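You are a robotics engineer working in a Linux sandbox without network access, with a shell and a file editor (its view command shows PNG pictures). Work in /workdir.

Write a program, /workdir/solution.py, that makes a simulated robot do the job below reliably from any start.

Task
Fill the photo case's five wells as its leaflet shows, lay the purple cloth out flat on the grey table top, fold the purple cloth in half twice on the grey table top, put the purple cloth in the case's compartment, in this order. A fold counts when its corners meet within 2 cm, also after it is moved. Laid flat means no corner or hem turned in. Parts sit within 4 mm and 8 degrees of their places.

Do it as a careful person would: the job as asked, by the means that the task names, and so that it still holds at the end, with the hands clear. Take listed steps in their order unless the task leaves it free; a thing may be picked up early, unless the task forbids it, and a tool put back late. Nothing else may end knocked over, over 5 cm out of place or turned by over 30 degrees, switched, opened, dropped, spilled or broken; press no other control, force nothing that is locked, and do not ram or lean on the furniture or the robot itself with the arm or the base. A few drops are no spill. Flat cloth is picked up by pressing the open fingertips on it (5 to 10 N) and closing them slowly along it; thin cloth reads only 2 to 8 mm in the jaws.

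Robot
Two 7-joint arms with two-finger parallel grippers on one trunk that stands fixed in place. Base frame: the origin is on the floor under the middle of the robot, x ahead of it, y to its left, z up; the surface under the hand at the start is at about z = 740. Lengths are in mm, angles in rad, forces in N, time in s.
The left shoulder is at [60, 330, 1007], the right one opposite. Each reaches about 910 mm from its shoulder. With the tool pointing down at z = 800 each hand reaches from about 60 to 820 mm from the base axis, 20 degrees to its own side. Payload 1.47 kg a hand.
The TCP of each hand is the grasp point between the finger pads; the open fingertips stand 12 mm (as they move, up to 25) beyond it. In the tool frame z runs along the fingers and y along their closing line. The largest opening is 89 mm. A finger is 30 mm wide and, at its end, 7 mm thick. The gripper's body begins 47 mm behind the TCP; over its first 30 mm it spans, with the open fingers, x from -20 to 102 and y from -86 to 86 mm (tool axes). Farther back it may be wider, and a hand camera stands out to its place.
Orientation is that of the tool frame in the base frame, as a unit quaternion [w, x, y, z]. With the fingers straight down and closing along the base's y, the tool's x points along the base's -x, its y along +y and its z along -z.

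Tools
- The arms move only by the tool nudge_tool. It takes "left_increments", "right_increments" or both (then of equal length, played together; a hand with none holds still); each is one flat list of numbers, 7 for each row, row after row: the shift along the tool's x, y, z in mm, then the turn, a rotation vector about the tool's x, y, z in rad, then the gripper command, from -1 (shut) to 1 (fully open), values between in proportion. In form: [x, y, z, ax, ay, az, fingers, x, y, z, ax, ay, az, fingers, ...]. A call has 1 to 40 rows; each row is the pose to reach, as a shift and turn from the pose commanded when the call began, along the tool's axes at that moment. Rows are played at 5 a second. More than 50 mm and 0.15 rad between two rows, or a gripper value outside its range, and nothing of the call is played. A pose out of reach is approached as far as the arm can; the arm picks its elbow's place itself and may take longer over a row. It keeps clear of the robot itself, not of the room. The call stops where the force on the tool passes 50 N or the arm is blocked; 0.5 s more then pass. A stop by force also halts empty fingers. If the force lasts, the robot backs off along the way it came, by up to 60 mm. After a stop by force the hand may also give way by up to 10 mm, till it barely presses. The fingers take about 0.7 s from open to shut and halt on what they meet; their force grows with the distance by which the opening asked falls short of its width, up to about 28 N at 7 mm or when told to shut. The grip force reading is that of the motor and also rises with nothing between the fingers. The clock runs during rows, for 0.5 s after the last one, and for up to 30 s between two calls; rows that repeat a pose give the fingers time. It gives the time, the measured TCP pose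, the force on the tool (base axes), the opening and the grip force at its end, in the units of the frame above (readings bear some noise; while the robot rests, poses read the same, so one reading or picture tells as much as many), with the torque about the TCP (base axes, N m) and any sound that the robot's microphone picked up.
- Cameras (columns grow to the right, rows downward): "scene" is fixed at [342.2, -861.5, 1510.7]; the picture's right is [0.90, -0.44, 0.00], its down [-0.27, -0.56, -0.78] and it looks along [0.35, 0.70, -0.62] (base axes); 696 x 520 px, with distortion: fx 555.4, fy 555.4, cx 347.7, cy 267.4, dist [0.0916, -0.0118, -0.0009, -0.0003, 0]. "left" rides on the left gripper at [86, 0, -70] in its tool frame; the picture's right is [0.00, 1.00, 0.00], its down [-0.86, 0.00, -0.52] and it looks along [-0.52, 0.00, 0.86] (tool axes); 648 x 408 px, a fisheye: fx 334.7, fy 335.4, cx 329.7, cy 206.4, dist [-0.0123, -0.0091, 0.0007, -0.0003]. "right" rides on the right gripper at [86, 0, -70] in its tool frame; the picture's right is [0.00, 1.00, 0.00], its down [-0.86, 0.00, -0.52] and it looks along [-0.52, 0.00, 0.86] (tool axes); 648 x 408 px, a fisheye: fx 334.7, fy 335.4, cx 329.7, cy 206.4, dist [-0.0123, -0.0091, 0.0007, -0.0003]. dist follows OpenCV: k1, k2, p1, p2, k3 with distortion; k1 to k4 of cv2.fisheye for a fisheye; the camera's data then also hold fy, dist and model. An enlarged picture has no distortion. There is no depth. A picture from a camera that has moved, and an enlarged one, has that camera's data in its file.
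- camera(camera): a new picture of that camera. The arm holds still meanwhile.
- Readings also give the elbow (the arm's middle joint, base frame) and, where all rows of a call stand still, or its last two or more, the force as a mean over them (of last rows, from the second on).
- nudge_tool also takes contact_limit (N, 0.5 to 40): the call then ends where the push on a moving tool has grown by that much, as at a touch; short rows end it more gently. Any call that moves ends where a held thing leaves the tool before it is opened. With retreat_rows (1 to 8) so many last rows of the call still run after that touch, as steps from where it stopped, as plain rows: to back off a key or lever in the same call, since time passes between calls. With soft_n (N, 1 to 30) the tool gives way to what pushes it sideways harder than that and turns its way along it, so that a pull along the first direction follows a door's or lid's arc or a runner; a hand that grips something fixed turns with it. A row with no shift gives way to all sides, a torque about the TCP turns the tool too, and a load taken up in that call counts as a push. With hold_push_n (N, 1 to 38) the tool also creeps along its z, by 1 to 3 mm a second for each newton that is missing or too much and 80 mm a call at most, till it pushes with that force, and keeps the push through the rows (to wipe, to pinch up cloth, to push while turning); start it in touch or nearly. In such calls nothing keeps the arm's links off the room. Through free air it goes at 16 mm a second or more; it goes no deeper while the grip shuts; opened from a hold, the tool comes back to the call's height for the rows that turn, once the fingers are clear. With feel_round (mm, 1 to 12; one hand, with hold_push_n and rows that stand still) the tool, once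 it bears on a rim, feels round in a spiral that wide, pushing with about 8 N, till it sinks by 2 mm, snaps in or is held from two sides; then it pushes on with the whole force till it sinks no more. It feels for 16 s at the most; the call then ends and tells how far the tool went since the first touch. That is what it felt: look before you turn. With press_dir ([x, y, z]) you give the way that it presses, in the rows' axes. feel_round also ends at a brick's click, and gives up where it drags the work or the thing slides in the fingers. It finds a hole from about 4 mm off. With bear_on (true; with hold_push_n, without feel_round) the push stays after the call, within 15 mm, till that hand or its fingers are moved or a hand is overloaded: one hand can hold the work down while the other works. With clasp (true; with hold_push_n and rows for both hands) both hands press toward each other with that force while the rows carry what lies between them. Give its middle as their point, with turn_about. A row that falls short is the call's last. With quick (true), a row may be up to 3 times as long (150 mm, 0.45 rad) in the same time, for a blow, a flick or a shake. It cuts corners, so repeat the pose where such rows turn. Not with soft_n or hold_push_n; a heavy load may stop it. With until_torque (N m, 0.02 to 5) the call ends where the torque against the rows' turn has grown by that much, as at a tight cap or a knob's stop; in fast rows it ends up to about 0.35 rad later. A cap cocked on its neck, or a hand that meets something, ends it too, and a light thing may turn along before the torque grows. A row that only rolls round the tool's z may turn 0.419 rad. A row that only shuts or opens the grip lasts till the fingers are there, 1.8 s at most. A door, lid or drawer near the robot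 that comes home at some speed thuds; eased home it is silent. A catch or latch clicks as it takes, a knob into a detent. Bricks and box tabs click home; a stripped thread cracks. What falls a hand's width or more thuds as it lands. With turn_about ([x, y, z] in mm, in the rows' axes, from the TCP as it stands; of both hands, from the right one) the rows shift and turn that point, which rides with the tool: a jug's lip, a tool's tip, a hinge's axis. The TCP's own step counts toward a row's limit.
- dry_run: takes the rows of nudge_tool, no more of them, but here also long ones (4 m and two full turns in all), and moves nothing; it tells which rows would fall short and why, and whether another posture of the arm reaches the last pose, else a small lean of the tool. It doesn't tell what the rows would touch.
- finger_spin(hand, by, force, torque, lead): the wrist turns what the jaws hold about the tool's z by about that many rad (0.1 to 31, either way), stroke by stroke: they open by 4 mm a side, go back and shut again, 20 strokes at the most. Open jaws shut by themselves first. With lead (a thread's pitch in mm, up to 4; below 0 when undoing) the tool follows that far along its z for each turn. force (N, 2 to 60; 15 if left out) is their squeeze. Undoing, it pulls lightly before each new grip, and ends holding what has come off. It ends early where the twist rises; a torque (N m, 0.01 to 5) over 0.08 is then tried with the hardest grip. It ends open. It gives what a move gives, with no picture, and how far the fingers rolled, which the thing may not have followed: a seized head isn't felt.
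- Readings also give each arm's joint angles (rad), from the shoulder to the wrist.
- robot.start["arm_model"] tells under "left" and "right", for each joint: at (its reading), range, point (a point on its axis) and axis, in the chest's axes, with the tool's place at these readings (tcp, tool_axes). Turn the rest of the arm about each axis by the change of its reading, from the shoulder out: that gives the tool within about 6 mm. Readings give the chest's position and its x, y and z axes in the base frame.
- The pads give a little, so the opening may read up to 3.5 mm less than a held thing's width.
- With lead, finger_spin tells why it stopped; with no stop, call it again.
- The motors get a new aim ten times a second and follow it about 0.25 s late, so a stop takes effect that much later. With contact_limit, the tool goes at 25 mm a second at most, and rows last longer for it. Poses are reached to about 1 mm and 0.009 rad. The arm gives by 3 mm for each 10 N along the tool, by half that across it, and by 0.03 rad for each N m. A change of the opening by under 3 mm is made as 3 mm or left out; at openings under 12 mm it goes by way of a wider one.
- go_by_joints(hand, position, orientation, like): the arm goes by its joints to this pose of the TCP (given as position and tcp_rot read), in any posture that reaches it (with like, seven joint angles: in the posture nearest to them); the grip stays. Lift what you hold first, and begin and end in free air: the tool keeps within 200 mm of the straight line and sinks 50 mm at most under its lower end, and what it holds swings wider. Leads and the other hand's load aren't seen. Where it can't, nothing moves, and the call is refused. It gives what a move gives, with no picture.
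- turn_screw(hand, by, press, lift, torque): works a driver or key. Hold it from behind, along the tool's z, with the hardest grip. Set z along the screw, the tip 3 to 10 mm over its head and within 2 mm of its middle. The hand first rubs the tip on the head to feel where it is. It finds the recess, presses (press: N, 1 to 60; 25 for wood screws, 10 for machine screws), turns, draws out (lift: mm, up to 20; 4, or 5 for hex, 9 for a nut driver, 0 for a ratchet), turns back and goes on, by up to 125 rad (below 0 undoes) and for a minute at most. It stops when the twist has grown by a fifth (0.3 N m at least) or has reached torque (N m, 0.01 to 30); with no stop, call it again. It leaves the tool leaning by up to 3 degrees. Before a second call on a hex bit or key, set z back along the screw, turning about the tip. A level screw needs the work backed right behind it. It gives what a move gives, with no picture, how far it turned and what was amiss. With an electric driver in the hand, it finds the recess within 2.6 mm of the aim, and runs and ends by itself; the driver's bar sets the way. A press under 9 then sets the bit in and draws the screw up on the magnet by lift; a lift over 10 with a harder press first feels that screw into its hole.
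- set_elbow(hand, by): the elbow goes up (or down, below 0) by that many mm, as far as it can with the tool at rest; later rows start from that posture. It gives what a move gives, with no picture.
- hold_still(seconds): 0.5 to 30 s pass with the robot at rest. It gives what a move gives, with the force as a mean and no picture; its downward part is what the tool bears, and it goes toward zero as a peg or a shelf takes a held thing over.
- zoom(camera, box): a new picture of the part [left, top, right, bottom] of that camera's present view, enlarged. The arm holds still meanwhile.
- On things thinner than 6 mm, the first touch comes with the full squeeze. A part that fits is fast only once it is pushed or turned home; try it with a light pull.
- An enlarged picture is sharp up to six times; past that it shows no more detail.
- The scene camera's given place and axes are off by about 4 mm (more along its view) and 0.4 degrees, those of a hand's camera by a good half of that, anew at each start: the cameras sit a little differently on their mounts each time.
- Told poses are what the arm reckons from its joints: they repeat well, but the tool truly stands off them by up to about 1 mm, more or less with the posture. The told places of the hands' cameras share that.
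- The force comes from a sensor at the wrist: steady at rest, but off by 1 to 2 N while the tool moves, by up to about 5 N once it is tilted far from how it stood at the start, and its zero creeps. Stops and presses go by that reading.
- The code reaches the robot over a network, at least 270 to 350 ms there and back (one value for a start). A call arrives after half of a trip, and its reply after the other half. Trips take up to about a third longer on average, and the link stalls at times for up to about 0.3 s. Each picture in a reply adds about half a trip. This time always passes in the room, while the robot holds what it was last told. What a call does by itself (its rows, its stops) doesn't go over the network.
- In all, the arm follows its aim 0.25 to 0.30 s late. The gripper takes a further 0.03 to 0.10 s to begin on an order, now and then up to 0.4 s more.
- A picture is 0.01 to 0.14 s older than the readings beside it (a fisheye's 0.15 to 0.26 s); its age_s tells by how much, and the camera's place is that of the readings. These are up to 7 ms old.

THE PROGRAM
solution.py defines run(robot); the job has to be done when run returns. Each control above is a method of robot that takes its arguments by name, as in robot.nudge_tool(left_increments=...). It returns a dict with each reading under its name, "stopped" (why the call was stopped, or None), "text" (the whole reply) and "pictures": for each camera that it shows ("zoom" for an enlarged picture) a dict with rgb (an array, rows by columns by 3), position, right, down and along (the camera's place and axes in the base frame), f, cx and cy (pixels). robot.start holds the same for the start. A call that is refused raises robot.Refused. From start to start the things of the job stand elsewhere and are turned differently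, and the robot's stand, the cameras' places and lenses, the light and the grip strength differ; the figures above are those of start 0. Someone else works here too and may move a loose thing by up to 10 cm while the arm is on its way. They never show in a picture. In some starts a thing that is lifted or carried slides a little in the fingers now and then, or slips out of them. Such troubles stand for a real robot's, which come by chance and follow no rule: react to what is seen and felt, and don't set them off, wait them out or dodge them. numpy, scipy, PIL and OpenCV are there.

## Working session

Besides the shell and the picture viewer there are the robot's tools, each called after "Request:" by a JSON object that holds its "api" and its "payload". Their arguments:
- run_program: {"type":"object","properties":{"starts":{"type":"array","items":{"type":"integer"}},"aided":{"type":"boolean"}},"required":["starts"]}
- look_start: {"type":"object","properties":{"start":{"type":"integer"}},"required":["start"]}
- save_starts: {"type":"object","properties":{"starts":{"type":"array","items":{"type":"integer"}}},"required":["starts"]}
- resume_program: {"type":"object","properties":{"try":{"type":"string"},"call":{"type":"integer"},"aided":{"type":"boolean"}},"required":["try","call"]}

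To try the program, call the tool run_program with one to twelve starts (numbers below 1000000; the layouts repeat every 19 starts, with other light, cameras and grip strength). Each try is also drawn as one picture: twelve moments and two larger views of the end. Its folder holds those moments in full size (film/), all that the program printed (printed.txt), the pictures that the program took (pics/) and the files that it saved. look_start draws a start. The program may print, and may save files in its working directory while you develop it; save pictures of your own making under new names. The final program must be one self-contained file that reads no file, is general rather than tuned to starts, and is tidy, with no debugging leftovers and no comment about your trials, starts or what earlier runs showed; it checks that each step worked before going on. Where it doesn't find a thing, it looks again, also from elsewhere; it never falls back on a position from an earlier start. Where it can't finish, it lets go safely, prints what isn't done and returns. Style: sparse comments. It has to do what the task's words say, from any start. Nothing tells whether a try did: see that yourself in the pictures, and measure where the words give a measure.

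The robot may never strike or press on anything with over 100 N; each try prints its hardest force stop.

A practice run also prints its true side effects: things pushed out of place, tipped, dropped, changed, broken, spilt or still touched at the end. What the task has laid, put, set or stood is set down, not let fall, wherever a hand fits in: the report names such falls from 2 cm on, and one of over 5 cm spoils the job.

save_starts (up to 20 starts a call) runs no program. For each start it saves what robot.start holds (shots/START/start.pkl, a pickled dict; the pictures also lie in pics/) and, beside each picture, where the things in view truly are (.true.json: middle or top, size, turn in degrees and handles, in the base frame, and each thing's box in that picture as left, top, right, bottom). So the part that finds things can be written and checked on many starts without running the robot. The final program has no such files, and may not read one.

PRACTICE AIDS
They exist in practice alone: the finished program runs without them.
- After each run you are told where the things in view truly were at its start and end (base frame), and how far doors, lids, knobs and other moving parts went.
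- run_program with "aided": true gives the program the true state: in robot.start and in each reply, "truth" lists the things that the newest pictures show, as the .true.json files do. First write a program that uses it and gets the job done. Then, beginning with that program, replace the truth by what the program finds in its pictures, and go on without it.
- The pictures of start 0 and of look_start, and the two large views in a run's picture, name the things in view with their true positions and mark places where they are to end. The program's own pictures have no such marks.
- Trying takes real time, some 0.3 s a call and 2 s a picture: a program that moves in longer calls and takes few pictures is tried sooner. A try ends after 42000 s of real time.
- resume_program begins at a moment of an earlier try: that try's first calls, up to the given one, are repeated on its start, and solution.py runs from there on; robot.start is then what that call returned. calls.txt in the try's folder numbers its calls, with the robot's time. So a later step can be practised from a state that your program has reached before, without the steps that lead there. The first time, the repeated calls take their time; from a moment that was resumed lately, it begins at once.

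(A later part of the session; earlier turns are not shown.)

View /workdir/v/sc0.png

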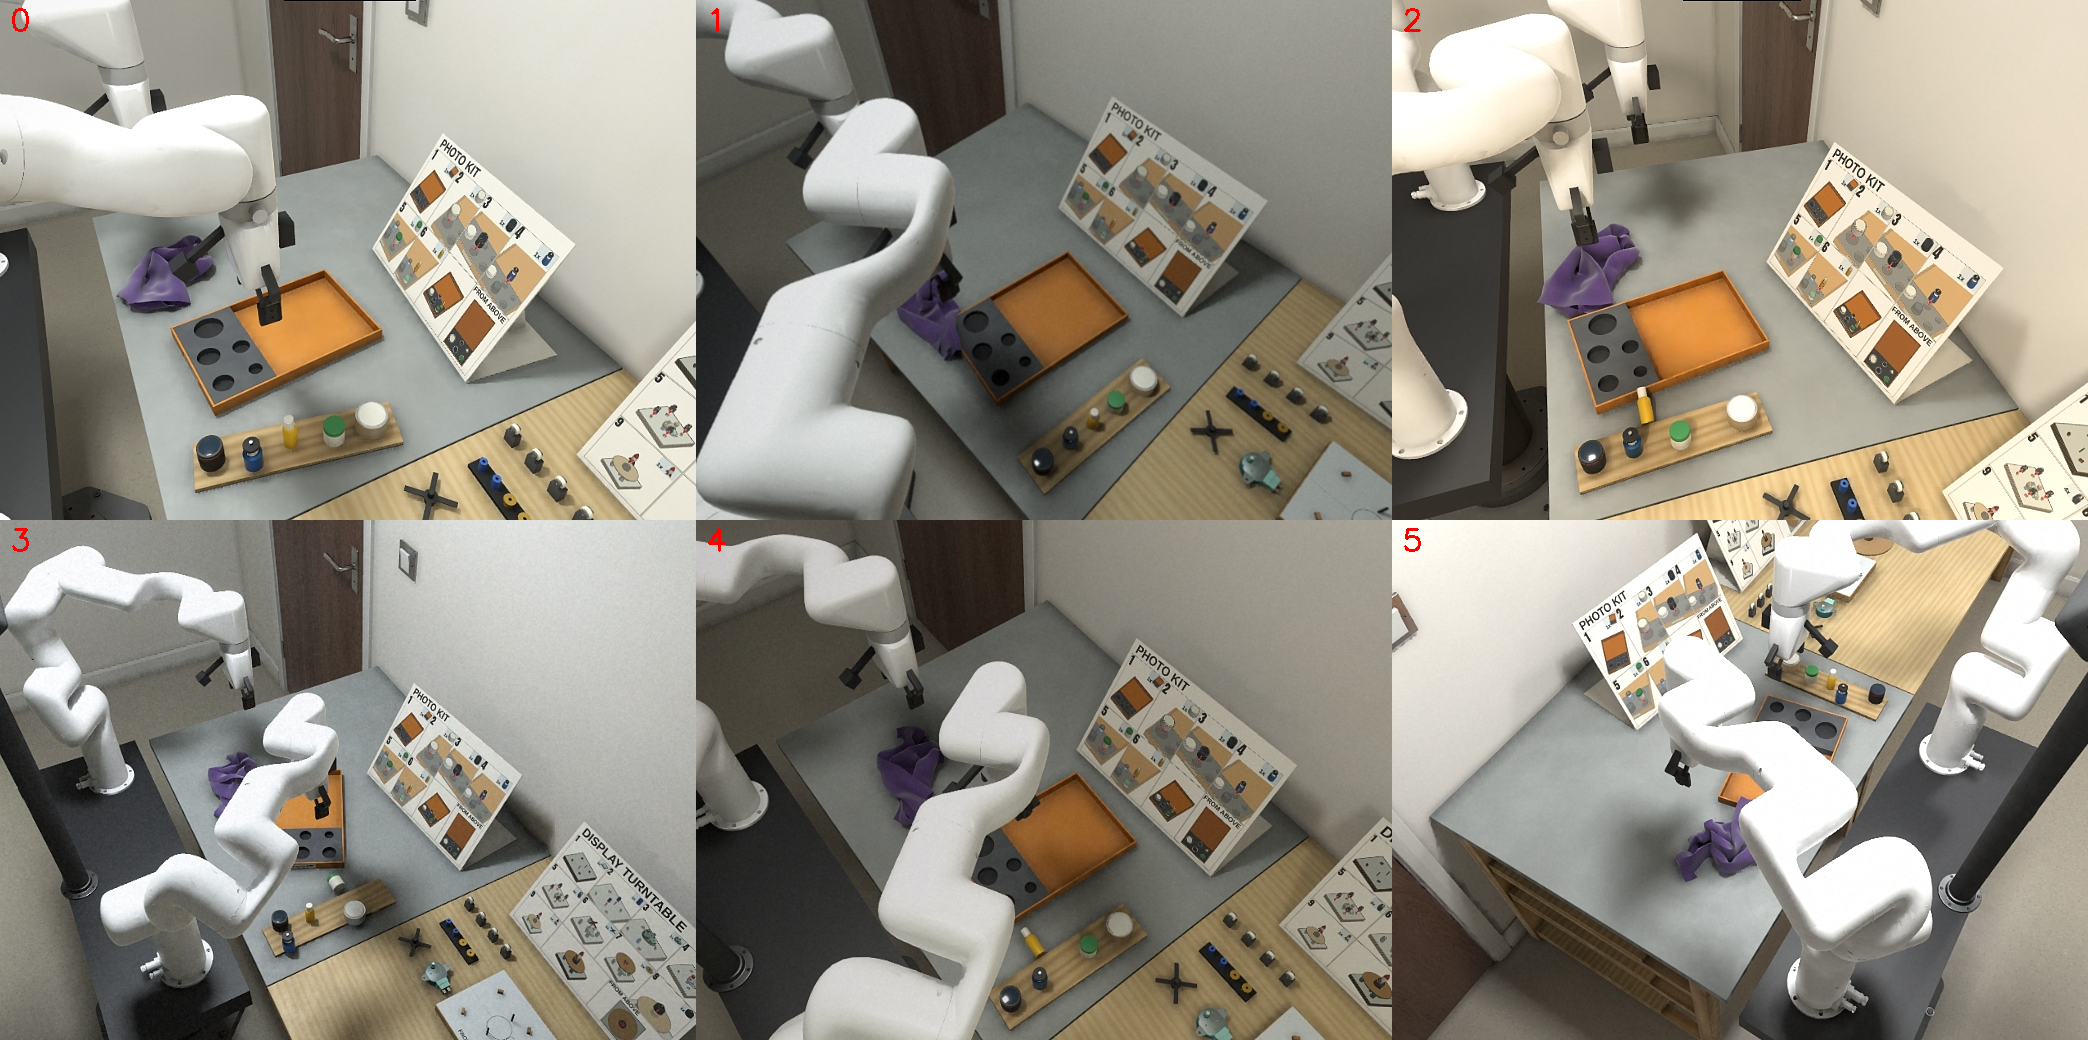

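View /workdir/v/sc1.png

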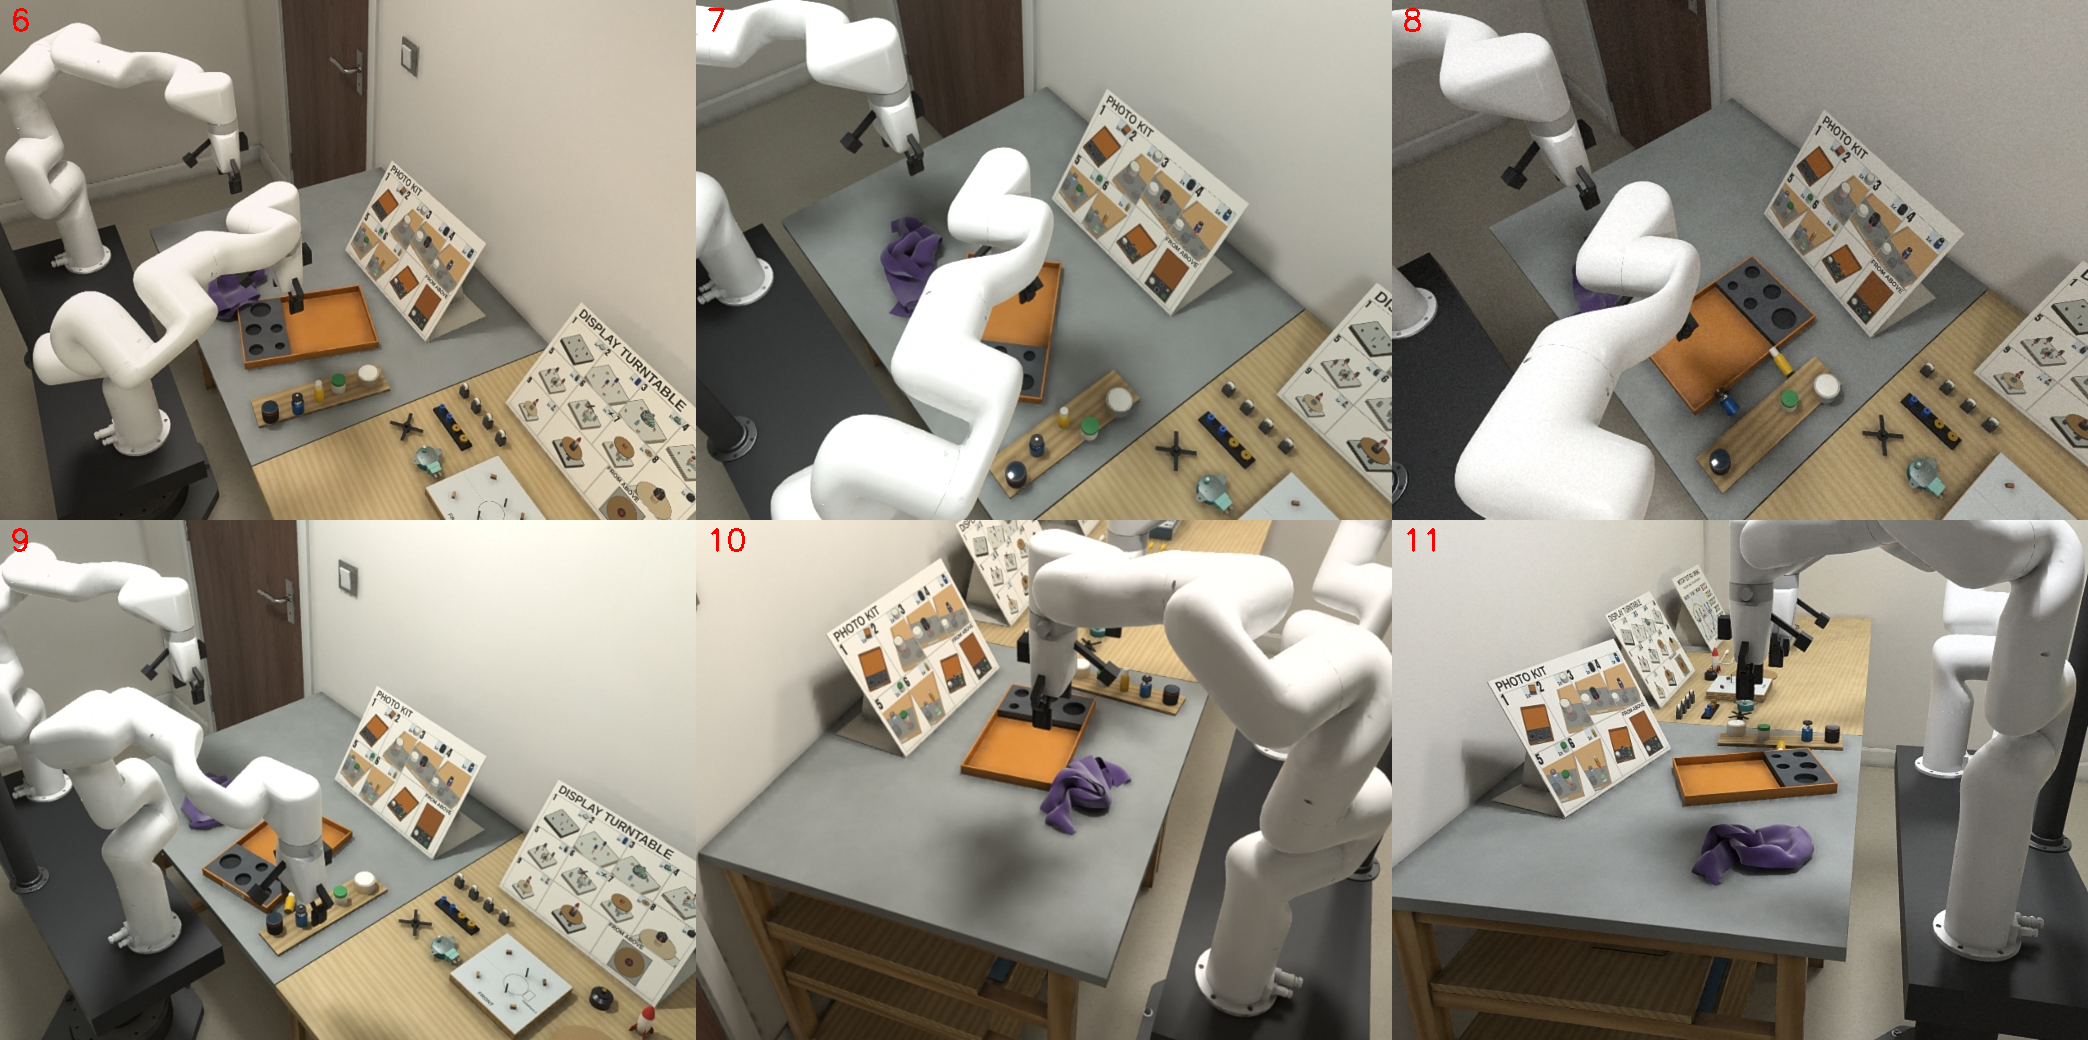

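View /workdir/v/sc2.png

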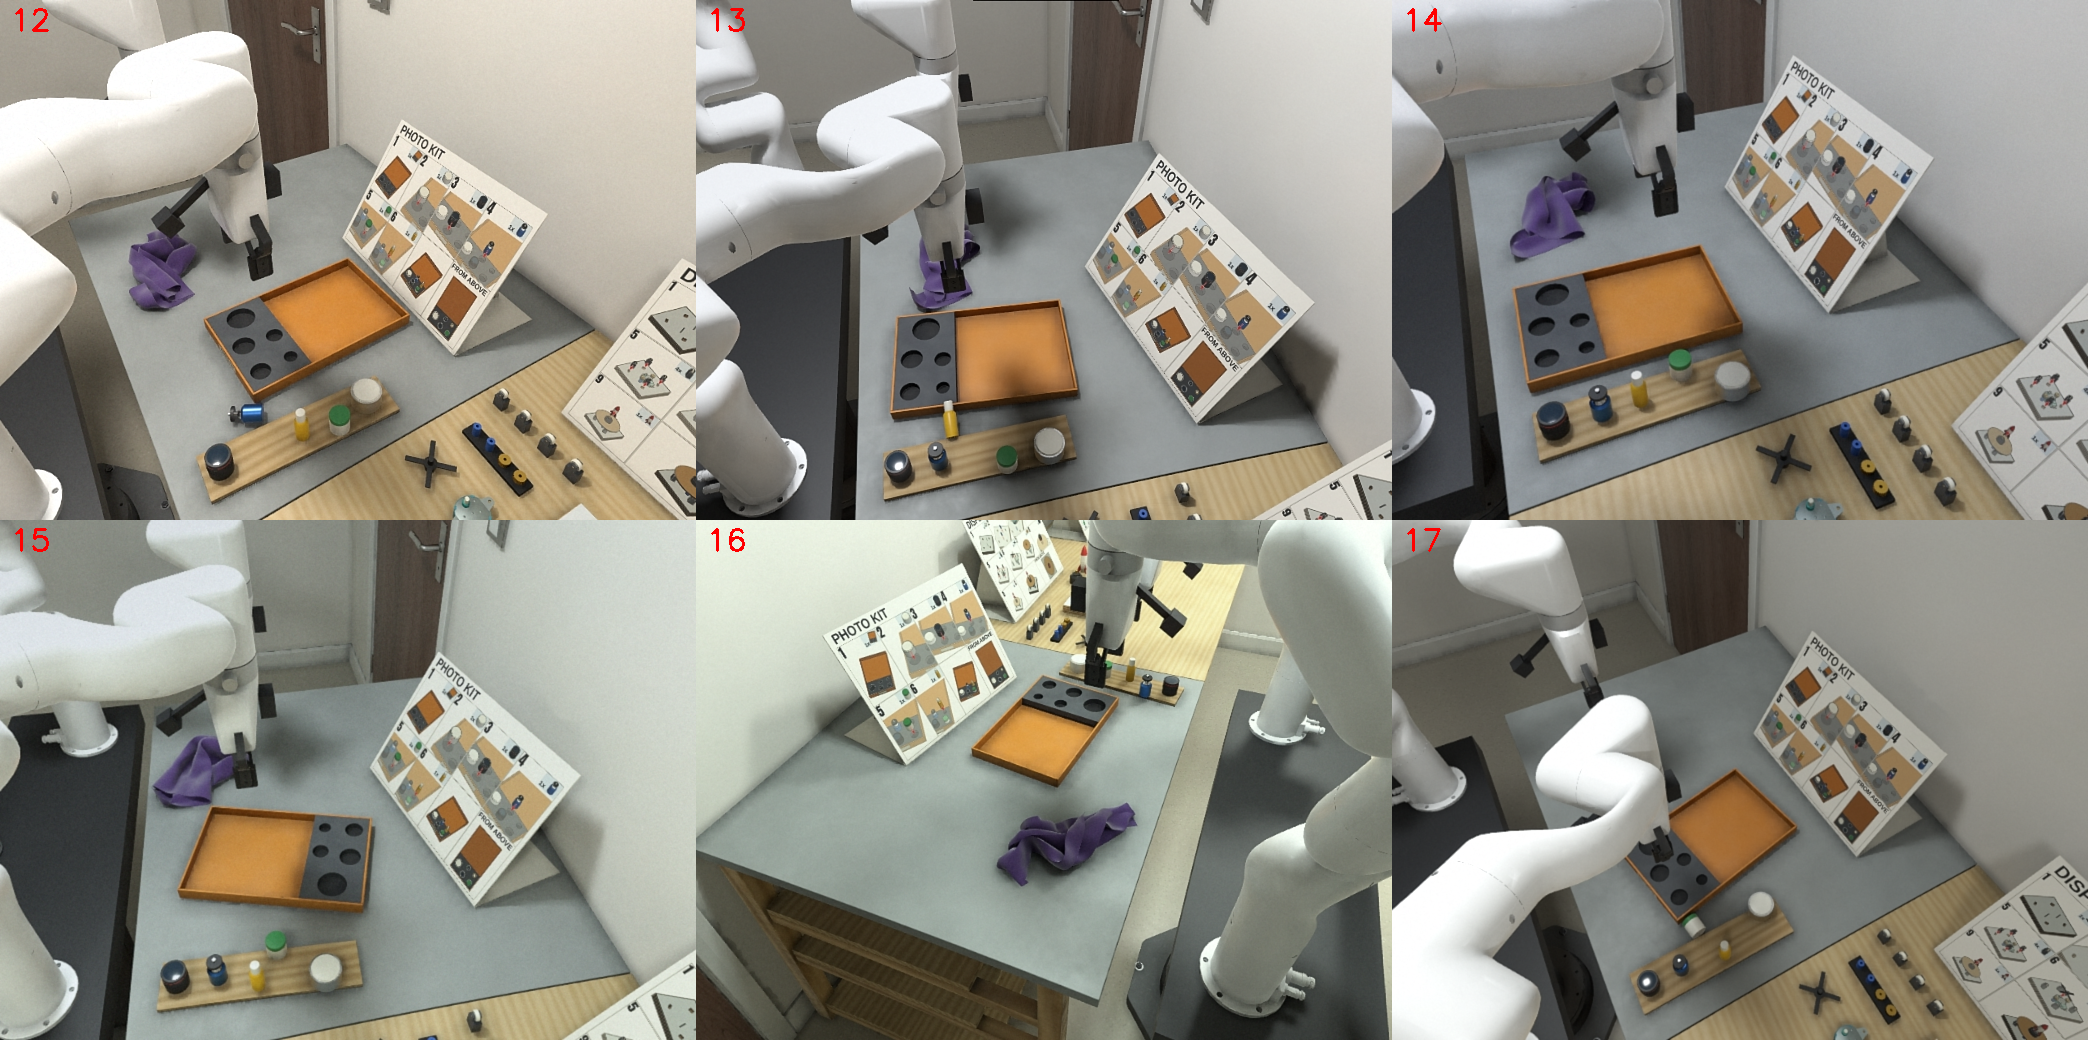

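```bash
cd /workdir; cat > truth.py <<'E'
import json,pickle
def truth(s):
    T={}
    for c in ['scene','left','right']:
        for t in json.load(open(f'shots/{s}/pics/000_{c}.true.json'))['things']:
            T.setdefault((t['name'],str(t.get('centre',t.get('top')))),t)
    return list(T.values())
if __name__=='__main__':
  for s in range(20):
    d=pickle.load(open(f'shots/{s}/start.pkl','rb'))
    print('==',s,d['left_position'],d['right_position'],d['chest position'],d['pictures']['scene']['position'])
    for t in truth(s):
        n=t['name']
        if 'cloth' in n: print('  ',n,t['centre'],t.get('top_z'),t.get('lies_open'))
        else: print('  ',n,[int(x) for x in t.get('centre',t.get('top'))],[int(x) for x in t.get('size',[])],t.get('yaw'),t.get('tilt') or '')
E
python3 truth.py
```

```text
== 0 [430.6, 170.8, 1006.0] [498.0, -270.8, 983.8] [-0.0, 0.1, 1007.1] [ 342.2 -861.5 1510.7]
   orange photo case [561, -133, 753] [216, 336, 26] -84.0 
   puck light [625, -392, 765] [52, 52, 33] -102.0 
   macro lens [380, -341, 768] [38, 38, 38] -102.0 
   ball head [435, -373, 777] [29, 29, 56] 132.0 
   putty pot [562, -387, 767] [34, 34, 36] -48.0 
   lens spray [497, -365, 780] [22, 22, 62] -102.0 
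   purple cloth [423.0, 136.0, 759.0] 803.0 0.25
   grey table top [699, -10, 740] [910, 787] 90.0 
   case's compartment [617, -127, 745] [208, 216] -84.0 
   narrow plywood board [510, -368, 744] [80, 320, 9] -102.0 
   cross coupler [645, -535, 753] [77, 77, 26] -45.0 
   nylon spacer [740, -530, 758] [12, 12, 20] -90.0 
   nylon spacer [740, -560, 758] [12, 12, 20] -90.0 
== 1 [456.9, 73.5, 1021.6] [379.8, -264.9, 1090.4] [-0.2, -0.0, 1007.0] [ 185.7 -715.3 1716.5]
   orange photo case [572, -289, 753] [216, 336, 26] -99.0 
   puck light [625, -537, 765] [52, 52, 33] -96.0 
   macro lens [376, -512, 768] [38, 38, 38] -96.0 
   ball head [439, -518, 777] [29, 29, 56] -96.0 
   putty pot [551, -530, 767] [34, 34, 36] -96.0 
   lens spray [494, -524, 780] [22, 22, 62] -96.0 
   purple cloth [436.0, -91.0, 761.0] 804.0 0.22
   grey table top [699, -160, 740] [910, 787] 90.0 
   case's compartment [627, -297, 745] [208, 216] -99.0 
== 2 [503.9, 110.7, 998.3] [380.0, -263.5, 1071.5] [-0.2, -0.1, 1007.0] [ 428.8 -961.9 1601.3]
   orange photo case [480, -259, 753] [216, 336, 26] -80.0 
   puck light [572, -470, 765] [52, 52, 33] -87.0 
   macro lens [322, -484, 768] [38, 38, 38] -87.0 
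   ball head [386, -481, 777] [29, 29, 56] -87.0 
   putty pot [463, -485, 767] [34, 34, 36] -143.0 
   lens spray [414, -410, 762] [22, 22, 62] -175.0 67
   purple cloth [369.0, -30.0, 757.0] 804.0 0.29
   grey table top [649, -110, 740] [910, 787] 90.0 
   case's compartment [535, -250, 745] [208, 216] -80.0 
   narrow plywood board [454, -477, 744] [80, 320, 9] -87.0 
== 3 [429.2, 173.9, 1026.1] [432.9, -244.4, 1019.3] [0.1, 0.1, 1006.9] [   16.8 -1231.   2177.3]
   orange photo case [478, -64, 753] [216, 336, 26] -26.0 
   puck light [455, -406, 765] [52, 52, 33] -51.0 
   macro lens [288, -347, 768] [38, 38, 38] 82.0 
   ball head [282, -410, 777] [29, 29, 56] 7.0 
   putty pot [458, -302, 756] [34, 34, 36] 6.0 89
   lens spray [357, -366, 780] [22, 22, 62] -177.0 
   purple cloth [359.0, 141.0, 759.0] 802.0 0.22
   grey table top [599, -10, 740] [910, 787] 90.0 
   case's compartment [503, -13, 745] [208, 216] -26.0 
   narrow plywood board [405, -375, 744] [80, 320, 9] -90.0 
   cross coupler [545, -535, 753] [77, 77, 26] -45.0 
   nylon spacer [640, -530, 758] [12, 12, 20] -90.0 
   photo kit leaflet [831, -189, 873] [420, 193, 265] -84.0 
== 4 [428.5, 175.2, 1020.4] [429.0, -173.7, 1070.6] [0.1, -0.2, 1007.0] [  85.5 -723.7 2055.1]
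   orange photo case [520, -154, 753] [216, 336, 26] -93.0 
   puck light [528, -390, 765] [52, 52, 33] -93.0 
   macro lens [278, -377, 768] [38, 38, 38] -93.0 
   ball head [342, -380, 777] [29, 29, 56] -93.0 
   putty pot [454, -386, 767] [34, 34, 36] -93.0 
   lens spray [378, -309, 751] [22, 22, 62] 177.0 90
   purple cloth [398.0, 168.0, 758.0] 795.0 0.23
   grey table top [599, -10, 740] [910, 787] 90.0 
   case's compartment [576, -157, 745] [208, 216] -93.0 
   narrow plywood board [410, -384, 744] [80, 320, 9] -93.0 
== 5 [426.1, 179.6, 1053.6] [431.1, -166.6, 1008.3] [-0.1, 0.1, 1007.0] [  -8.5  736.2 2027.6]
   orange photo case [382, -108, 753] [216, 336, 26] 10.0 
   puck light [524, -384, 765] [52, 52, 33] -105.0 
   macro lens [278, -398, 768] [38, 38, 38] -89.0 
   ball head [353, -347, 777] [29, 29, 56] 7.0 
   putty pot [453, -371, 767] [34, 34, 36] -89.0 
   lens spray [396, -372, 780] [22, 22, 62] -89.0 
   purple cloth [376.0, 159.0, 761.0] 805.0 0.24
   grey table top [599, -10, 740] [910, 787] 90.0 
   case's compartment [372, -53, 745] [208, 216] 10.0 
   narrow plywood board [409, -372, 744] [80, 320, 9] -89.0 
   photo kit leaflet [811, -215, 873] [420, 193, 265] -98.0 
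== 6 [447.5, 118.9, 1034.0] [434.1, -311.5, 993.5] [-0.1, -0.2, 1007.0] [   71.  -1385.6  2058.1]
   orange photo case [514, -195, 753] [216, 336, 26] -104.0 
   puck light [578, -427, 765] [52, 52, 33] -96.0 
   macro lens [331, -426, 768] [38, 38, 38] -14.0 
   ball head [394, -436, 777] [29, 29, 56] -147.0 
   putty pot [505, -419, 767] [34, 34, 36] -96.0 
   lens spray [450, -428, 780] [22, 22, 62] 75.0 
   purple cloth [400.0, 36.0, 761.0] 801.0 0.25
   grey table top [649, -60, 740] [910, 787] 90.0 
   case's compartment [569, -209, 745] [208, 216] -104.0 
   narrow plywood board [461, -414, 744] [80, 320, 9] -96.0 
   cross coupler [595, -585, 753] [77, 77, 26] -45.0 
   nylon spacer [690, -580, 758] [12, 12, 20] -90.0 
== 7 [427.3, 178.0, 1039.1] [422.8, -189.1, 1037.2] [0.1, -0.1, 1006.9] [  50.1 -766.9 2021.1]
   orange photo case [445, -109, 753] [216, 336, 26] -45.0 
   puck light [519, -400, 765] [52, 52, 33] 2.0 
   macro lens [275, -394, 768] [38, 38, 38] 136.0 
   ball head [337, -375, 777] [29, 29, 56] -90.0 
   putty pot [438, -408, 767] [34, 34, 36] 1.0 
   lens spray [410, -364, 780] [22, 22, 62] -70.0 
   purple cloth [377.0, 144.0, 759.0] 804.0 0.23
   grey table top [599, -10, 740] [910, 787] 90.0 
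   case's compartment [485, -70, 745] [208, 216] -45.0 
   narrow plywood board [405, -375, 744] [80, 320, 9] -90.0 
== 8 [446.8, 122.1, 1046.8] [425.2, -182.2, 1002.9] [-0.0, -0.0, 1007.2] [ 241.6 -587.2 1747.7]
   orange photo case [563, -163, 753] [216, 336, 26] 89.0 
   puck light [625, -403, 765] [52, 52, 33] -148.0 
   macro lens [373, -375, 768] [38, 38, 38] -90.0 
   ball head [455, -292, 766] [29, 29, 56] -69.0 58
   putty pot [549, -375, 767] [34, 34, 36] -90.0 
   lens spray [597, -299, 762] [22, 22, 62] -177.0 66
   purple cloth [420.0, 127.0, 758.0] 797.0 0.24
   grey table top [699, -10, 740] [910, 787] 90.0 
   case's compartment [507, -162, 745] [208, 216] 89.0 
   narrow plywood board [505, -375, 744] [80, 320, 9] -90.0 
== 9 [390.7, 25.1, 1090.3] [240.0, -687.8, 1028.7] [0.1, -0.0, 1007.0] [ -241.1 -1432.6  2005.7]
   orange photo case [425, -301, 753] [216, 336, 26] -75.0 
   puck light [523, -525, 765] [52, 52, 33] -90.0 
   macro lens [279, -502, 768] [38, 38, 38] -112.0 
   ball head [337, -525, 777] [29, 29, 56] -90.0 
   putty pot [449, -525, 767] [34, 34, 36] -90.0 
   lens spray [352, -456, 751] [22, 22, 62] 137.0 90
   purple cloth [388.0, 1.0, 760.0] 802.0 0.23
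   grey table top [599, -160, 740] [910, 787] 90.0 
   case's compartment [479, -286, 745] [208, 216] -75.0 
   narrow plywood board [405, -525, 744] [80, 320, 9] -90.0 
   cross coupler [545, -685, 753] [77, 77, 26] -45.0 
   teal gear motor [545, -786, 758] [72, 74, 36] -90.0 
== 10 [444.3, 130.5, 1045.3] [419.8, -194.8, 1047.8] [0.0, 0.0, 1006.8] [ 124.6 1044.4 1698.9]
   orange photo case [591, -153, 753] [216, 336, 26] 4.0 
   puck light [573, -442, 765] [52, 52, 33] -121.0 
   macro lens [329, -397, 768] [38, 38, 38] -96.0 
   ball head [392, -403, 777] [29, 29, 56] -96.0 
   putty pot [504, -414, 767] [34, 34, 36] -96.0 
   lens spray [447, -409, 780] [22, 22, 62] -96.0 
   purple cloth [421.0, -7.0, 762.0] 806.0 0.2
   grey table top [649, -60, 740] [910, 787] 90.0 
   case's compartment [588, -97, 745] [208, 216] 4.0 
   narrow plywood board [460, -410, 744] [80, 320, 9] -96.0 
== 11 [457.2, 70.8, 1037.8] [450.1, -272.9, 1004.4] [-0.1, 0.1, 1007.0] [ 257.1 1271.2 1395.7]
   orange photo case [492, -174, 753] [216, 336, 26] -68.0 
   puck light [579, -443, 765] [52, 52, 33] -8.0 
   macro lens [327, -437, 768] [38, 38, 38] -85.0 
   ball head [391, -431, 777] [29, 29, 56] -85.0 
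   putty pot [503, -420, 767] [34, 34, 36] -85.0 
   lens spray [449, -354, 751] [22, 22, 62] -175.0 90
   purple cloth [435.0, 158.0, 758.0] 804.0 0.25
   grey table top [649, -60, 740] [910, 787] 90.0 
   case's compartment [544, -153, 745] [208, 216] -68.0 
   narrow plywood board [459, -425, 744] [80, 320, 9] -85.0 
   cross coupler [595, -585, 753] [77, 77, 26] -45.0 
== 12 [457.1, 72.7, 1031.5] [449.8, -313.6, 1037.4] [0.1, -0.0, 1007.0] [ 265.9 -890.6 1502.5]
   orange photo case [577, -225, 753] [216, 336, 26] -87.0 
   puck light [574, -439, 765] [52, 52, 33] -93.0 
   macro lens [325, -426, 768] [38, 38, 38] -93.0 
   ball head [392, -359, 754] [29, 29, 56] 61.0 90
   putty pot [511, -459, 767] [34, 34, 36] -149.0 
   lens spray [453, -441, 780] [22, 22, 62] 13.0 
   purple cloth [387.0, 87.0, 759.0] 804.0 0.22
   grey table top [649, -60, 740] [910, 787] 90.0 
   case's compartment [633, -222, 745] [208, 216] -87.0 
   narrow plywood board [456, -433, 744] [80, 320, 9] -93.0 
   cross coupler [595, -585, 753] [77, 77, 26] -45.0 
== 13 [438.3, 150.5, 1031.1] [409.9, -215.3, 1061.8] [0.1, -0.0, 1007.0] [ 430.2 -807.  1670.9]
   orange photo case [437, -180, 753] [216, 336, 26] -95.0 
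   puck light [522, -393, 765] [52, 52, 33] -111.0 
   macro lens [273, -375, 768] [38, 38, 38] -90.0 
   ball head [337, -375, 777] [29, 29, 56] -90.0 
   putty pot [448, -403, 767] [34, 34, 36] -139.0 
   lens spray [362, -307, 762] [22, 22, 62] -140.0 65
   purple cloth [389.0, 92.0, 757.0] 801.0 0.22
   grey table top [599, -10, 740] [910, 787] 90.0 
   case's compartment [493, -184, 745] [208, 216] -95.0 
   narrow plywood board [405, -375, 744] [80, 320, 9] -90.0 
== 14 [378.0, 104.2, 1078.6] [474.7, -295.2, 1020.8] [0.2, -0.0, 1007.0] [ 319.4 -975.3 1483.3]
   orange photo case [416, -238, 753] [216, 336, 26] -91.0 
   puck light [525, -450, 765] [52, 52, 33] -90.0 
   macro lens [273, -425, 768] [38, 38, 38] -90.0 
   ball head [337, -425, 777] [29, 29, 56] -90.0 
   putty pot [462, -397, 767] [34, 34, 36] 8.0 
   lens spray [392, -425, 780] [22, 22, 62] -90.0 
   purple cloth [358.0, 99.0, 761.0] 801.0 0.22
   grey table top [599, -60, 740] [910, 787] 90.0 
   case's compartment [472, -239, 745] [208, 216] -91.0 
   narrow plywood board [405, -425, 744] [80, 320, 9] -90.0 
   cross coupler [545, -585, 753] [77, 77, 26] -45.0 
   photo kit leaflet [815, -146, 873] [420, 193, 265] -86.0 
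   nylon spacer [640, -580, 758] [12, 12, 20] -90.0 
   nylon spacer [640, -610, 758] [12, 12, 20] -90.0 
   roller post [715, -558, 760] [20, 14, 41] -90.0 
== 15 [438.8, 147.0, 1005.5] [425.5, -182.6, 1049.1] [-0.1, -0.1, 1007.1] [ 451.6 -864.5 1610. ]
   orange photo case [464, -128, 753] [216, 336, 26] 73.0 
   puck light [508, -393, 765] [52, 52, 33] 83.0 
   macro lens [275, -355, 768] [38, 38, 38] -94.0 
   ball head [339, -359, 777] [29, 29, 56] -94.0 
   putty pot [435, -331, 767] [34, 34, 36] 94.0 
   lens spray [400, -385, 780] [22, 22, 62] -83.0 
   purple cloth [334.0, 171.0, 757.0] 802.0 0.27
   grey table top [599, -10, 740] [910, 787] 90.0 
   case's compartment [411, -112, 745] [208, 216] 73.0 
   narrow plywood board [406, -364, 744] [80, 320, 9] -94.0 
== 16 [379.9, 96.1, 1086.7] [403.9, -225.9, 1034.7] [0.1, -0.1, 1007.0] [ 189.7  808.2 1523.6]
   orange photo case [555, -127, 753] [216, 336, 26] -6.0 
   puck light [572, -394, 765] [52, 52, 33] -95.0 
   macro lens [323, -372, 768] [38, 38, 38] -95.0 
   ball head [379, -342, 777] [29, 29, 56] -60.0 
   putty pot [498, -388, 767] [34, 34, 36] -95.0 
   lens spray [432, -392, 780] [22, 22, 62] -73.0 
   purple cloth [402.0, 188.0, 758.0] 800.0 0.21
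   grey table top [649, -10, 740] [910, 787] 90.0 
   case's compartment [561, -72, 745] [208, 216] -6.0 
   narrow plywood board [455, -384, 744] [80, 320, 9] -95.0 
== 17 [437.8, 149.3, 1064.6] [425.1, -184.4, 1028.6] [0.0, 0.1, 1006.9] [ 354.8 -623.4 1752.7]
   orange photo case [557, -100, 753] [216, 336, 26] -78.0 
   puck light [578, -294, 765] [52, 52, 33] 83.0 
   macro lens [323, -325, 768] [38, 38, 38] -90.0 
   ball head [387, -325, 777] [29, 29, 56] -90.0 
   putty pot [442, -264, 756] [34, 34, 36] -174.0 89
   lens spray [472, -341, 780] [22, 22, 62] -49.0 
   purple cloth [453.0, 97.0, 759.0] 800.0 0.22
   grey table top [648, 40, 740] [910, 787] 90.0 
   case's compartment [612, -88, 745] [208, 216] -78.0 
   narrow plywood board [455, -325, 744] [80, 320, 9] -90.0 
   cross coupler [595, -485, 753] [77, 77, 26] -45.0 
== 18 [444.0, 129.3, 999.8] [407.9, -283.8, 1027.7] [0.0, -0.0, 1007.1] [ 324.8 -946.3 1454.4]
   orange photo case [560, -205, 753] [216, 336, 26] -80.0 
   puck light [673, -425, 765] [52, 52, 33] -90.0 
   macro lens [423, -425, 768] [38, 38, 38] -90.0 
   ball head [503, -445, 777] [29, 29, 56] -176.0 
   putty pot [599, -436, 767] [34, 34, 36] -134.0 
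   lens spray [525, -399, 780] [22, 22, 62] -179.0 
   purple cloth [487.0, 62.0, 758.0] 805.0 0.23
   grey table top [749, -60, 740] [910, 787] 90.0 
   case's compartment [616, -196, 745] [208, 216] -80.0 
   narrow plywood board [555, -425, 744] [80, 320, 9] -90.0 
== 19 [375.7, 110.9, 1073.1] [419.4, -195.5, 1047.1] [-0.1, 0.1, 1007.2] [ 266.3 -831.1 1505.9]
   orange photo case [561, -133, 753] [216, 336, 26] -84.0 
   puck light [625, -392, 765] [52, 52, 33] -102.0 
   macro lens [380, -341, 768] [38, 38, 38] -102.0 
   ball head [435, -373, 777] [29, 29, 56] 132.0 
   putty pot [562, -387, 767] [34, 34, 36] -48.0 
   lens spray [497, -365, 780] [22, 22, 62] -102.0 
   purple cloth [423.0, 136.0, 759.0] 803.0 0.25
   grey table top [699, -10, 740] [910, 787] 90.0 
   case's compartment [617, -127, 745] [208, 216] -84.0 
   narrow plywood board [510, -368, 744] [80, 320, 9] -102.0 
```

```bash
cd /workdir; cat > solution.py <<'E'
import numpy as np, cv2, pickle, time, os
from scipy.spatial.transform import Rotation as Rot

def q2R(q): return Rot.from_quat([q[1],q[2],q[3],q[0]]).as_matrix()
DOWN=np.diag([-1.,1,-1])
def pose(yaw=0,pitch=0):
    return Rot.from_euler('z',yaw,degrees=True).as_matrix()@DOWN@Rot.from_euler('y',pitch,degrees=True).as_matrix()

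def run(robot):
    st=robot.start
    print(os.getcwd(), dir(robot))
    def move(h,p,R,g=1):
        nonlocal st
        p0=np.array(st[h+'_position']);R0=q2R(st[h+'_tcp_rot'])
        d=R0.T@(np.array(p)-p0); r=Rot.from_matrix(R0.T@R).as_rotvec()
        n=int(max(np.linalg.norm(d)/40,np.linalg.norm(r)/0.13))+1
        rows=[]
        for i in range(1,n+1): rows+=list(d*i/n)+list(r*i/n)+[g]
        t=time.time()
        st=robot.nudge_tool(**{h+'_increments':[float(x) for x in rows]})
        print('move',h,p,n,time.time()-t,st['text'],list(st['pictures']),list(st))
    move('left',[400,330,1050],pose())
    r=robot.zoom(camera='scene',box=[365,125,585,390]); print(r['text'],{k:v for k,v in r['pictures']['zoom'].items() if k!='rgb'},r['pictures']['zoom']['rgb'].shape)
    move('right',[640,-200,1000],pose(0,-30))
    r=robot.camera(camera='right'); print(r['text'])
    robot.zoom(camera='right',box=[100,0,560,290])
    robot.zoom(camera='right',box=[130,0,360,145])
    robot.zoom(camera='right',box=[130,130,360,275])
    robot.zoom(camera='right',box=[310,0,540,145])
    robot.zoom(camera='right',box=[310,130,540,275])
    move('right',[500,-300,880],pose(-100,0))
    r=robot.camera(camera='right')
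    robot.zoom(camera='right',box=[100,100,330,245])
    robot.zoom(camera='right',box=[310,100,540,245])
    robot.camera(camera='scene')
    robot.zoom(camera='scene',box=[190,390,300,490])
    robot.zoom(camera='scene',box=[280,380,400,470])
    robot.zoom(camera='scene',box=[180,200,400,400])
    print(r.get('truth'))
E
```

```text
(no output)
```

Request:
{"api": "run_program", "payload": {"starts": [0], "aided": true}}

```text
start 0: the program ran to its end; ended at 16 s after 17 calls; force stops 0; side effects: none; picture: runs/002_start0/film.png
truly, at the start (base frame, mm): orange photo case middle [561.0, -133.0, 753.0], turned -84.0 degrees; puck light middle [625.0, -392.0, 765.0], turned -102.0 degrees; macro lens middle [380.0, -341.0, 768.0], turned -102.0 degrees; ball head middle [435.0, -373.0, 777.0], turned 132.0 degrees; putty pot middle [562.0, -387.0, 767.0], turned -48.0 degrees; lens spray middle [497.0, -365.0, 780.0], turned -102.0 degrees; purple cloth middle [423.0, 136.0, 759.0], its own corners [[456.0, 253.0, 741.0], [487.0, 131.0, 741.0], [344.0, 104.0, 741.0], [334.0, 107.0, 741.0]], 25% lying open; grey table top top [699.0, -10.0, 740.0], turned 90.0 degrees; case's compartment top [617.0, -127.0, 745.0], turned -84.0 degrees; narrow plywood board middle [510.0, -368.0, 744.0], turned -102.0 degrees; cross coupler middle [645.0, -535.0, 753.0], turned -45.0 degrees; nylon spacer middle [740.0, -530.0, 758.0], turned -90.0 degrees; nylon spacer middle [740.0, -560.0, 758.0], turned -90.0 degrees
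truly, at the end (base frame, mm): orange photo case middle [561.0, -133.0, 753.0], turned -84.0 degrees; puck light middle [625.0, -392.0, 765.0], turned -102.0 degrees; macro lens middle [380.0, -341.0, 768.0], turned -102.0 degrees; ball head middle [435.0, -373.0, 777.0], turned 132.0 degrees; putty pot middle [562.0, -387.0, 767.0], turned -48.0 degrees; lens spray middle [497.0, -365.0, 780.0], turned -102.0 degrees; purple cloth middle [423.0, 136.0, 759.0], its own corners [[456.0, 253.0, 741.0], [487.0, 131.0, 741.0], [344.0, 104.0, 741.0], [334.0, 107.0, 741.0]], 25% lying open; grey table top top [699.0, -10.0, 740.0], turned 90.0 degrees; case's compartment top [617.0, -127.0, 745.0], turned -84.0 degrees; narrow plywood board middle [510.0, -368.0, 744.0], turned -102.0 degrees; cross coupler middle [645.0, -535.0, 753.0], turned -45.0 degrees; nylon spacer middle [740.0, -530.0, 758.0], turned -90.0 degrees; nylon spacer middle [740.0, -560.0, 758.0], turned -90.0 degrees; teal gear motor middle [645.0, -636.0, 758.0], turned -90.0 degrees; pin rack middle [740.0, -575.0, 747.0], turned -90.0 degrees; brass thumb nut middle [740.0, -590.0, 754.0], turned -90.0 degrees
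gles', 'right_elbow', "right joints allow a turn about the tool's z of", 'chest position', 'chest axes', 'truth', 'pictures']
[{'name': 'orange photo case', 'centre': [561.0, -133.0, 753.0], 'size': [216.0, 336.0, 26.0], 'yaw': -84.0, 'tilt': 0, 'foot_top_z': [740.0, 766.0]}, {'name': 'puck light', 'centre': [625.0, -392.0, 765.0], 'size': [52.0, 52.0, 33.0], 'yaw': -102.0, 'tilt': 0, 'foot_top_z': [749.0, 782.0]}, {'name': 'macro lens', 'centre': [380.0, -341.0, 768.0], 'size': [38.0, 38.0, 38.0], 'yaw': -102.0, 'tilt': 0, 'foot_top_z': [749.0, 787.0]}, {'name': 'ball head', 'centre': [435.0, -373.0, 777.0], 'size': [29.0, 29.0, 56.0], 'yaw': 132.0, 'tilt': 0, 'foot_top_z': [749.0, 805.0]}, {'name': 'putty pot', 'centre': [562.0, -387.0, 767.0], 'size': [34.0, 34.0, 36.0], 'yaw': -48.0, 'tilt': 0, 'foot_top_z': [749.0, 785.0]}, {'name': 'lens spray', 'centre': [497.0, -365.0, 780.0], 'size': [22.0, 22.0, 62.0], 'yaw': -102.0, 'tilt': 0, 'foot_top_z': [749.0, 811.0]}, {'name': 'purple cloth', 'centre': [423.0, 136.0, 759.0], 'corners': [[307.0, 122.0, 741.0], [407.0, 27.0, 750.0], [515.0, 192.0, 741.0], [469.0, 263.0, 741.0]], 'top_z': 803.0, 'own_corners': [[456.0, 253.0, 741.0], [487.0, 131.0, 741.0], [344.0, 104.0, 741.0], [334.0, 107.0, 741.0]], 'lies_open': 0.25}, {'name': 'grey table top', 'top': [699.0, -10.0, 740.0], 'size': [910.0, 787.0], 'yaw': 90.0}, {'name': "case's compartment", 'top': [617.0, -127.0, 745.0], 'size': [208.0, 216.0], 'yaw': -84.0}, {'name': 'narrow plywood board', 'centre': [510.0, -368.0, 744.0], 'size': [80.0, 320.0, 9.0], 'yaw': -102.0, 'tilt': 0, 'foot_top_z': [740.0, 749.0]}, {'name': 'cross coupler', 'centre': [645.0, -535.0, 753.0], 'size': [77.0, 77.0, 26.0], 'yaw': -45.0, 'tilt': 0, 'foot_top_z': [740.0, 765.0]}, {'name': 'nylon spacer',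 'centre': [740.0, -530.0, 758.0], 'size': [12.0, 12.0, 20.0], 'yaw': -90.0, 'tilt': 0, 'foot_top_z': [748.0, 767.0]}, {'name': 'nylon spacer', 'centre': [740.0, -560.0, 758.0], 'size': [12.0, 12.0, 20.0], 'yaw': -90.0, 'tilt': 0, 'foot_top_z': [748.0, 767.0]}, {'name': 'teal gear motor', 'centre': [645.0, -636.0, 758.0], 'size': [72.0, 74.0, 36.0], 'yaw': -90.0, 'tilt': 0, 'foot_top_z': [740.0, 776.0]}, {'name': 'pin rack', 'centre': [740.0, -575.0, 747.0], 'size': [122.0, 28.0, 14.0], 'yaw': -90.0, 'tilt': 0, 'foot_top_z': [740.0, 754.0]}, {'name': 'brass thumb nut', 'centre': [740.0, -590.0, 754.0], 'size': [18.0, 18.0, 13.0], 'yaw': -90.0, 'tilt': 0, 'foot_top_z': [748.0, 761.0]}]
```

```bash
cd /workdir; ls runs runs/002_start0 runs/002_start0/*/; head -c 5000 runs/002_start0/printed.txt; cat runs/002_start0/calls.txt | cut -c1-200
```

```text
runs:
002_start0

runs/002_start0:
calls.txt
film
film.png
pics
printed.txt
solution.py

runs/002_start0/film/:
00_0s.png
01_0s.png
02_5s.png
03_5s.png
04_5s.png
05_12s.png
06_12s.png
07_14s.png
08_14s.png
09_14s.png
10_16s.png
11_16s.png

runs/002_start0/pics/:
000_left.json
000_left.png
000_right.json
000_right.png
000_scene.json
000_scene.png
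002_zoom.json
002_zoom.png
004_right.json
004_right.png
005_zoom.json
005_zoom.png
007_zoom.json
007_zoom.png
008_zoom.json
008_zoom.png
009_zoom.json
009_zoom.png
010_zoom.json
010_zoom.png
013_right.json
013_right.png
014_zoom.json
014_zoom.png
015_zoom.json
015_zoom.png
016_scene.json
016_scene.png
017_zoom.json
017_zoom.png
018_zoom.json
018_zoom.png
019_zoom.json
019_zoom.png
/workdir/runs/002_start0 ['Refused', '__class__', '__copy__', '__deepcopy__', '__delattr__', '__dict__', '__dir__', '__doc__', '__eq__', '__firstlineno__', '__format__', '__ge__', '__getattr__', '__getattribute__', '__getstate__', '__gt__', '__hash__', '__init__', '__init_subclass__', '__le__', '__lt__', '__module__', '__ne__', '__new__', '__reduce__', '__reduce_ex__', '__repr__', '__setattr__', '__sizeof__', '__static_attributes__', '__str__', '__subclasshook__', '__weakref__', '_answer', '_n', 'start']
move left [400, 330, 1050] 5 2.555622100830078 t: 1.8
left_position: [399.6, 330.2, 1049.5]
left_tcp_rot: [0.001, -0.001, 1.0, -0.002]
left_ft_force: [0.2, -0.1, -0.1]
left_moment: [0.02, 0.03, -0.01]
left_width: 88.8
left_grasp_force: 0.0
left_joint angles: [0.531, -0.531, -0.415, 2.251, -0.206, 1.386, -2.934]
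left_elbow: [-22.0, 401.9, 1284.0]
right_position: [498.1, -270.8, 983.8]
right_tcp_rot: [0.0, -0.001, 1.0, 0.0]
right_ft_force: [0.0, -0.1, 0.2]
right_moment: [0.01, 0.01, 0.0]
right_width: 88.8
right_grasp_force: 0.1
right_joint angles: [1.449, -0.319, -1.199, 2.094, -0.321, 1.185, -2.749]
right_elbow: [99.9, -409.1, 1291.1]
left joints allow a turn about the tool's z of: [1.222, -6.283]
chest position: [-0.0, 0.1, 1007.1]
chest axes: [[1.0, 0.0001, 0.0], [-0.0001, 1.0, 0.0], [0.0, 0.0, 1.0]] [] ['stopped', 'text', 't', 'left_position', 'left_tcp_rot', 'left_ft_force', 'left_moment', 'left_width', 'left_grasp_force', 'left_joint angles', 'left_elbow', 'right_position', 'right_tcp_rot', 'right_ft_force', 'right_moment', 'right_width', 'right_grasp_force', 'right_joint angles', 'right_elbow', "left joints allow a turn about the tool's z of", 'chest position', 'chest axes', 'truth', 'pictures']
1.96 times; it has an f, cx and cy of its own {'position': array([ 342.2, -861.5, 1510.7]), 'right': array([ 0.8962, -0.4436,  0.    ]), 'down': array([-0.2749, -0.5553, -0.7849]), 'along': array([ 0.3482,  0.7034, -0.6196]), 'f': 1089.8, 'cx': 101.8, 'cy': 277.4, 'age_s': 0.099} (517, 696, 3)
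move right [640, -200, 1000] 5 3.2361207008361816 t: 4.3
left_position: [400.0, 329.8, 1049.6]
left_tcp_rot: [0.001, -0.002, 1.0, 0.0]
left_ft_force: [0.2, 0.3, 0.0]
left_moment: [-0.05, 0.03, 0.01]
left_width: 88.8
left_grasp_force: 0.1
left_joint angles: [0.531, -0.529, -0.414, 2.25, -0.208, 1.386, -2.932]
left_elbow: [-21.1, 402.0, 1283.9]
right_position: [639.7, -201.0, 1000.2]
right_tcp_rot: [0.258, 0.001, 0.966, 0.001]
right_ft_force: [0.3, 0.0, 0.0]
right_moment: [0.0, 0.02, 0.01]
right_width: 88.8
right_grasp_force: 0.0
right_joint angles: [1.393, 0.209, -1.192, 2.047, 0.14, 0.508, -2.985]
right_elbow: [121.9, -260.0, 1289.1]
right joints allow a turn about the tool's z of: [6.283, -0.175]
chest position: [0.1, 0.1, 1007.1]
chest axes: [[1.0, 0.0001, -0.0001], [-0.0001, 1.0, 0.0], [0.0001, 0.0, 1.0]] [] ['stopped', 'text', 't', 'left_position', 'left_tcp_rot', 'left_ft_force', 'left_moment', 'left_width', 'left_grasp_force', 'left_joint angles', 'left_elbow', 'right_position', 'right_tcp_rot', 'right_ft_force', 'right_moment', 'right_width', 'right_grasp_force', 'right_joint angles', 'right_elbow', "right joints allow a turn about the tool's z of", 'chest position', 'chest axes', 'truth', 'pictures']
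taken
move right [500, -300, 880] 14 4.701465845108032 t: 11.7
left_position: [400.1, 329.7, 1049.6]
left_tcp_rot: [0.0, -0.002, 1.0, 0.0]
left_ft_force: [0.0, 0.0, 0.2]
left_moment: [0.01, -0.01, 0.01]
left_width: 88.8
left_grasp_force: 0.0
left_joint angles: [0.531, -0.529, -0.414, 2.25, -0.208, 1.388, -2.932]
left_elbow: [-21.1, 402.0, 1283.9]
right_position: [500.6, -299.0, 879.5]
right_tcp_rot: [0.0, 0.767, 0.641, 0.0]
right_ft_force: [0.6, 0.1, 0.2]
right_moment: [0.0, 0.09, 0.0]
right_width: 88.8
right_grasp_force: 0.0
right_joint angles: [1.529, 0.3, -1.503, 2.267, 0.389, 0.892, -1.616]
right_elbow: [116.1, -242.0, 1286.0]
right joints allow a turn about the tool's z of: [5.236, -1.571]
chest position: [0.1, 0.2, 1007.1]
chest axes: [[1.0, 0.0, -0.0001], [0.0, 1.0, -0.0001], [0.0001, 0.0001, 1.0]] [] ['stopped', 'text', 't', 'left_position', 'left_tcp_rot', 'left_ft_force', 'left_moment', 'left_width', 'left_grasp_force', 'left_joint angles', 'left_elbow', 'right_position', 'right_tcp_rot', 'right_ft_force', 'right_moment', 'right_width', 'right_grasp_force', 'right_joint angles', 'right_elbow', "right joints allow a turn about the tool's z of", 'chest position', 'chest axes', 'truth', 'pictures']
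[{'name': 'orange photo case', 'centre': [561.0, -133.0, 753.0], 'size': [216.0, 336.0, 26.0], 'yaw': -84.0, 'tilt': 0, 'foot_top_z': [740.0, 766.0]}, {'name': 'puck light', 'centre': [625.0, -392.0, 765.0], 'size': [52.0, 52.0, 33.0], 'yaw': -102.0, 'tilt': 0, 'foot_top_z': [749.0, 782.0]}, {'name': 'macro lens', 'centre': [380.0, -341.0, 768.0], 'size': [38.0, 38.0, 38.0], 'yaw': -102.0, 'tilt': 0, 'foot_top_z': [749.0, 787.0]}, {'name': 'ball head', 'centre': [435.0, -373.0, 777.0], 'size': [29.0, 29.0, 56.0], 'ya1 1.8 s nudge_tool
2 2.2 s zoom
3 4.3 s nudge_tool
4 4.7 s camera
5 5.3 s zoom
6 6.0 s zoom
7 6.6 s zoom
8 7.2 s zoom
9 7.8 s zoom
10 11.7 s nudge_tool
11 12.2 s camera
12 12.8 s zoom
13 13.4 s zoom
14 14.0 s camera
15 14.6 s zoom
16 15.1 s zoom
17 15.8 s zoom
```

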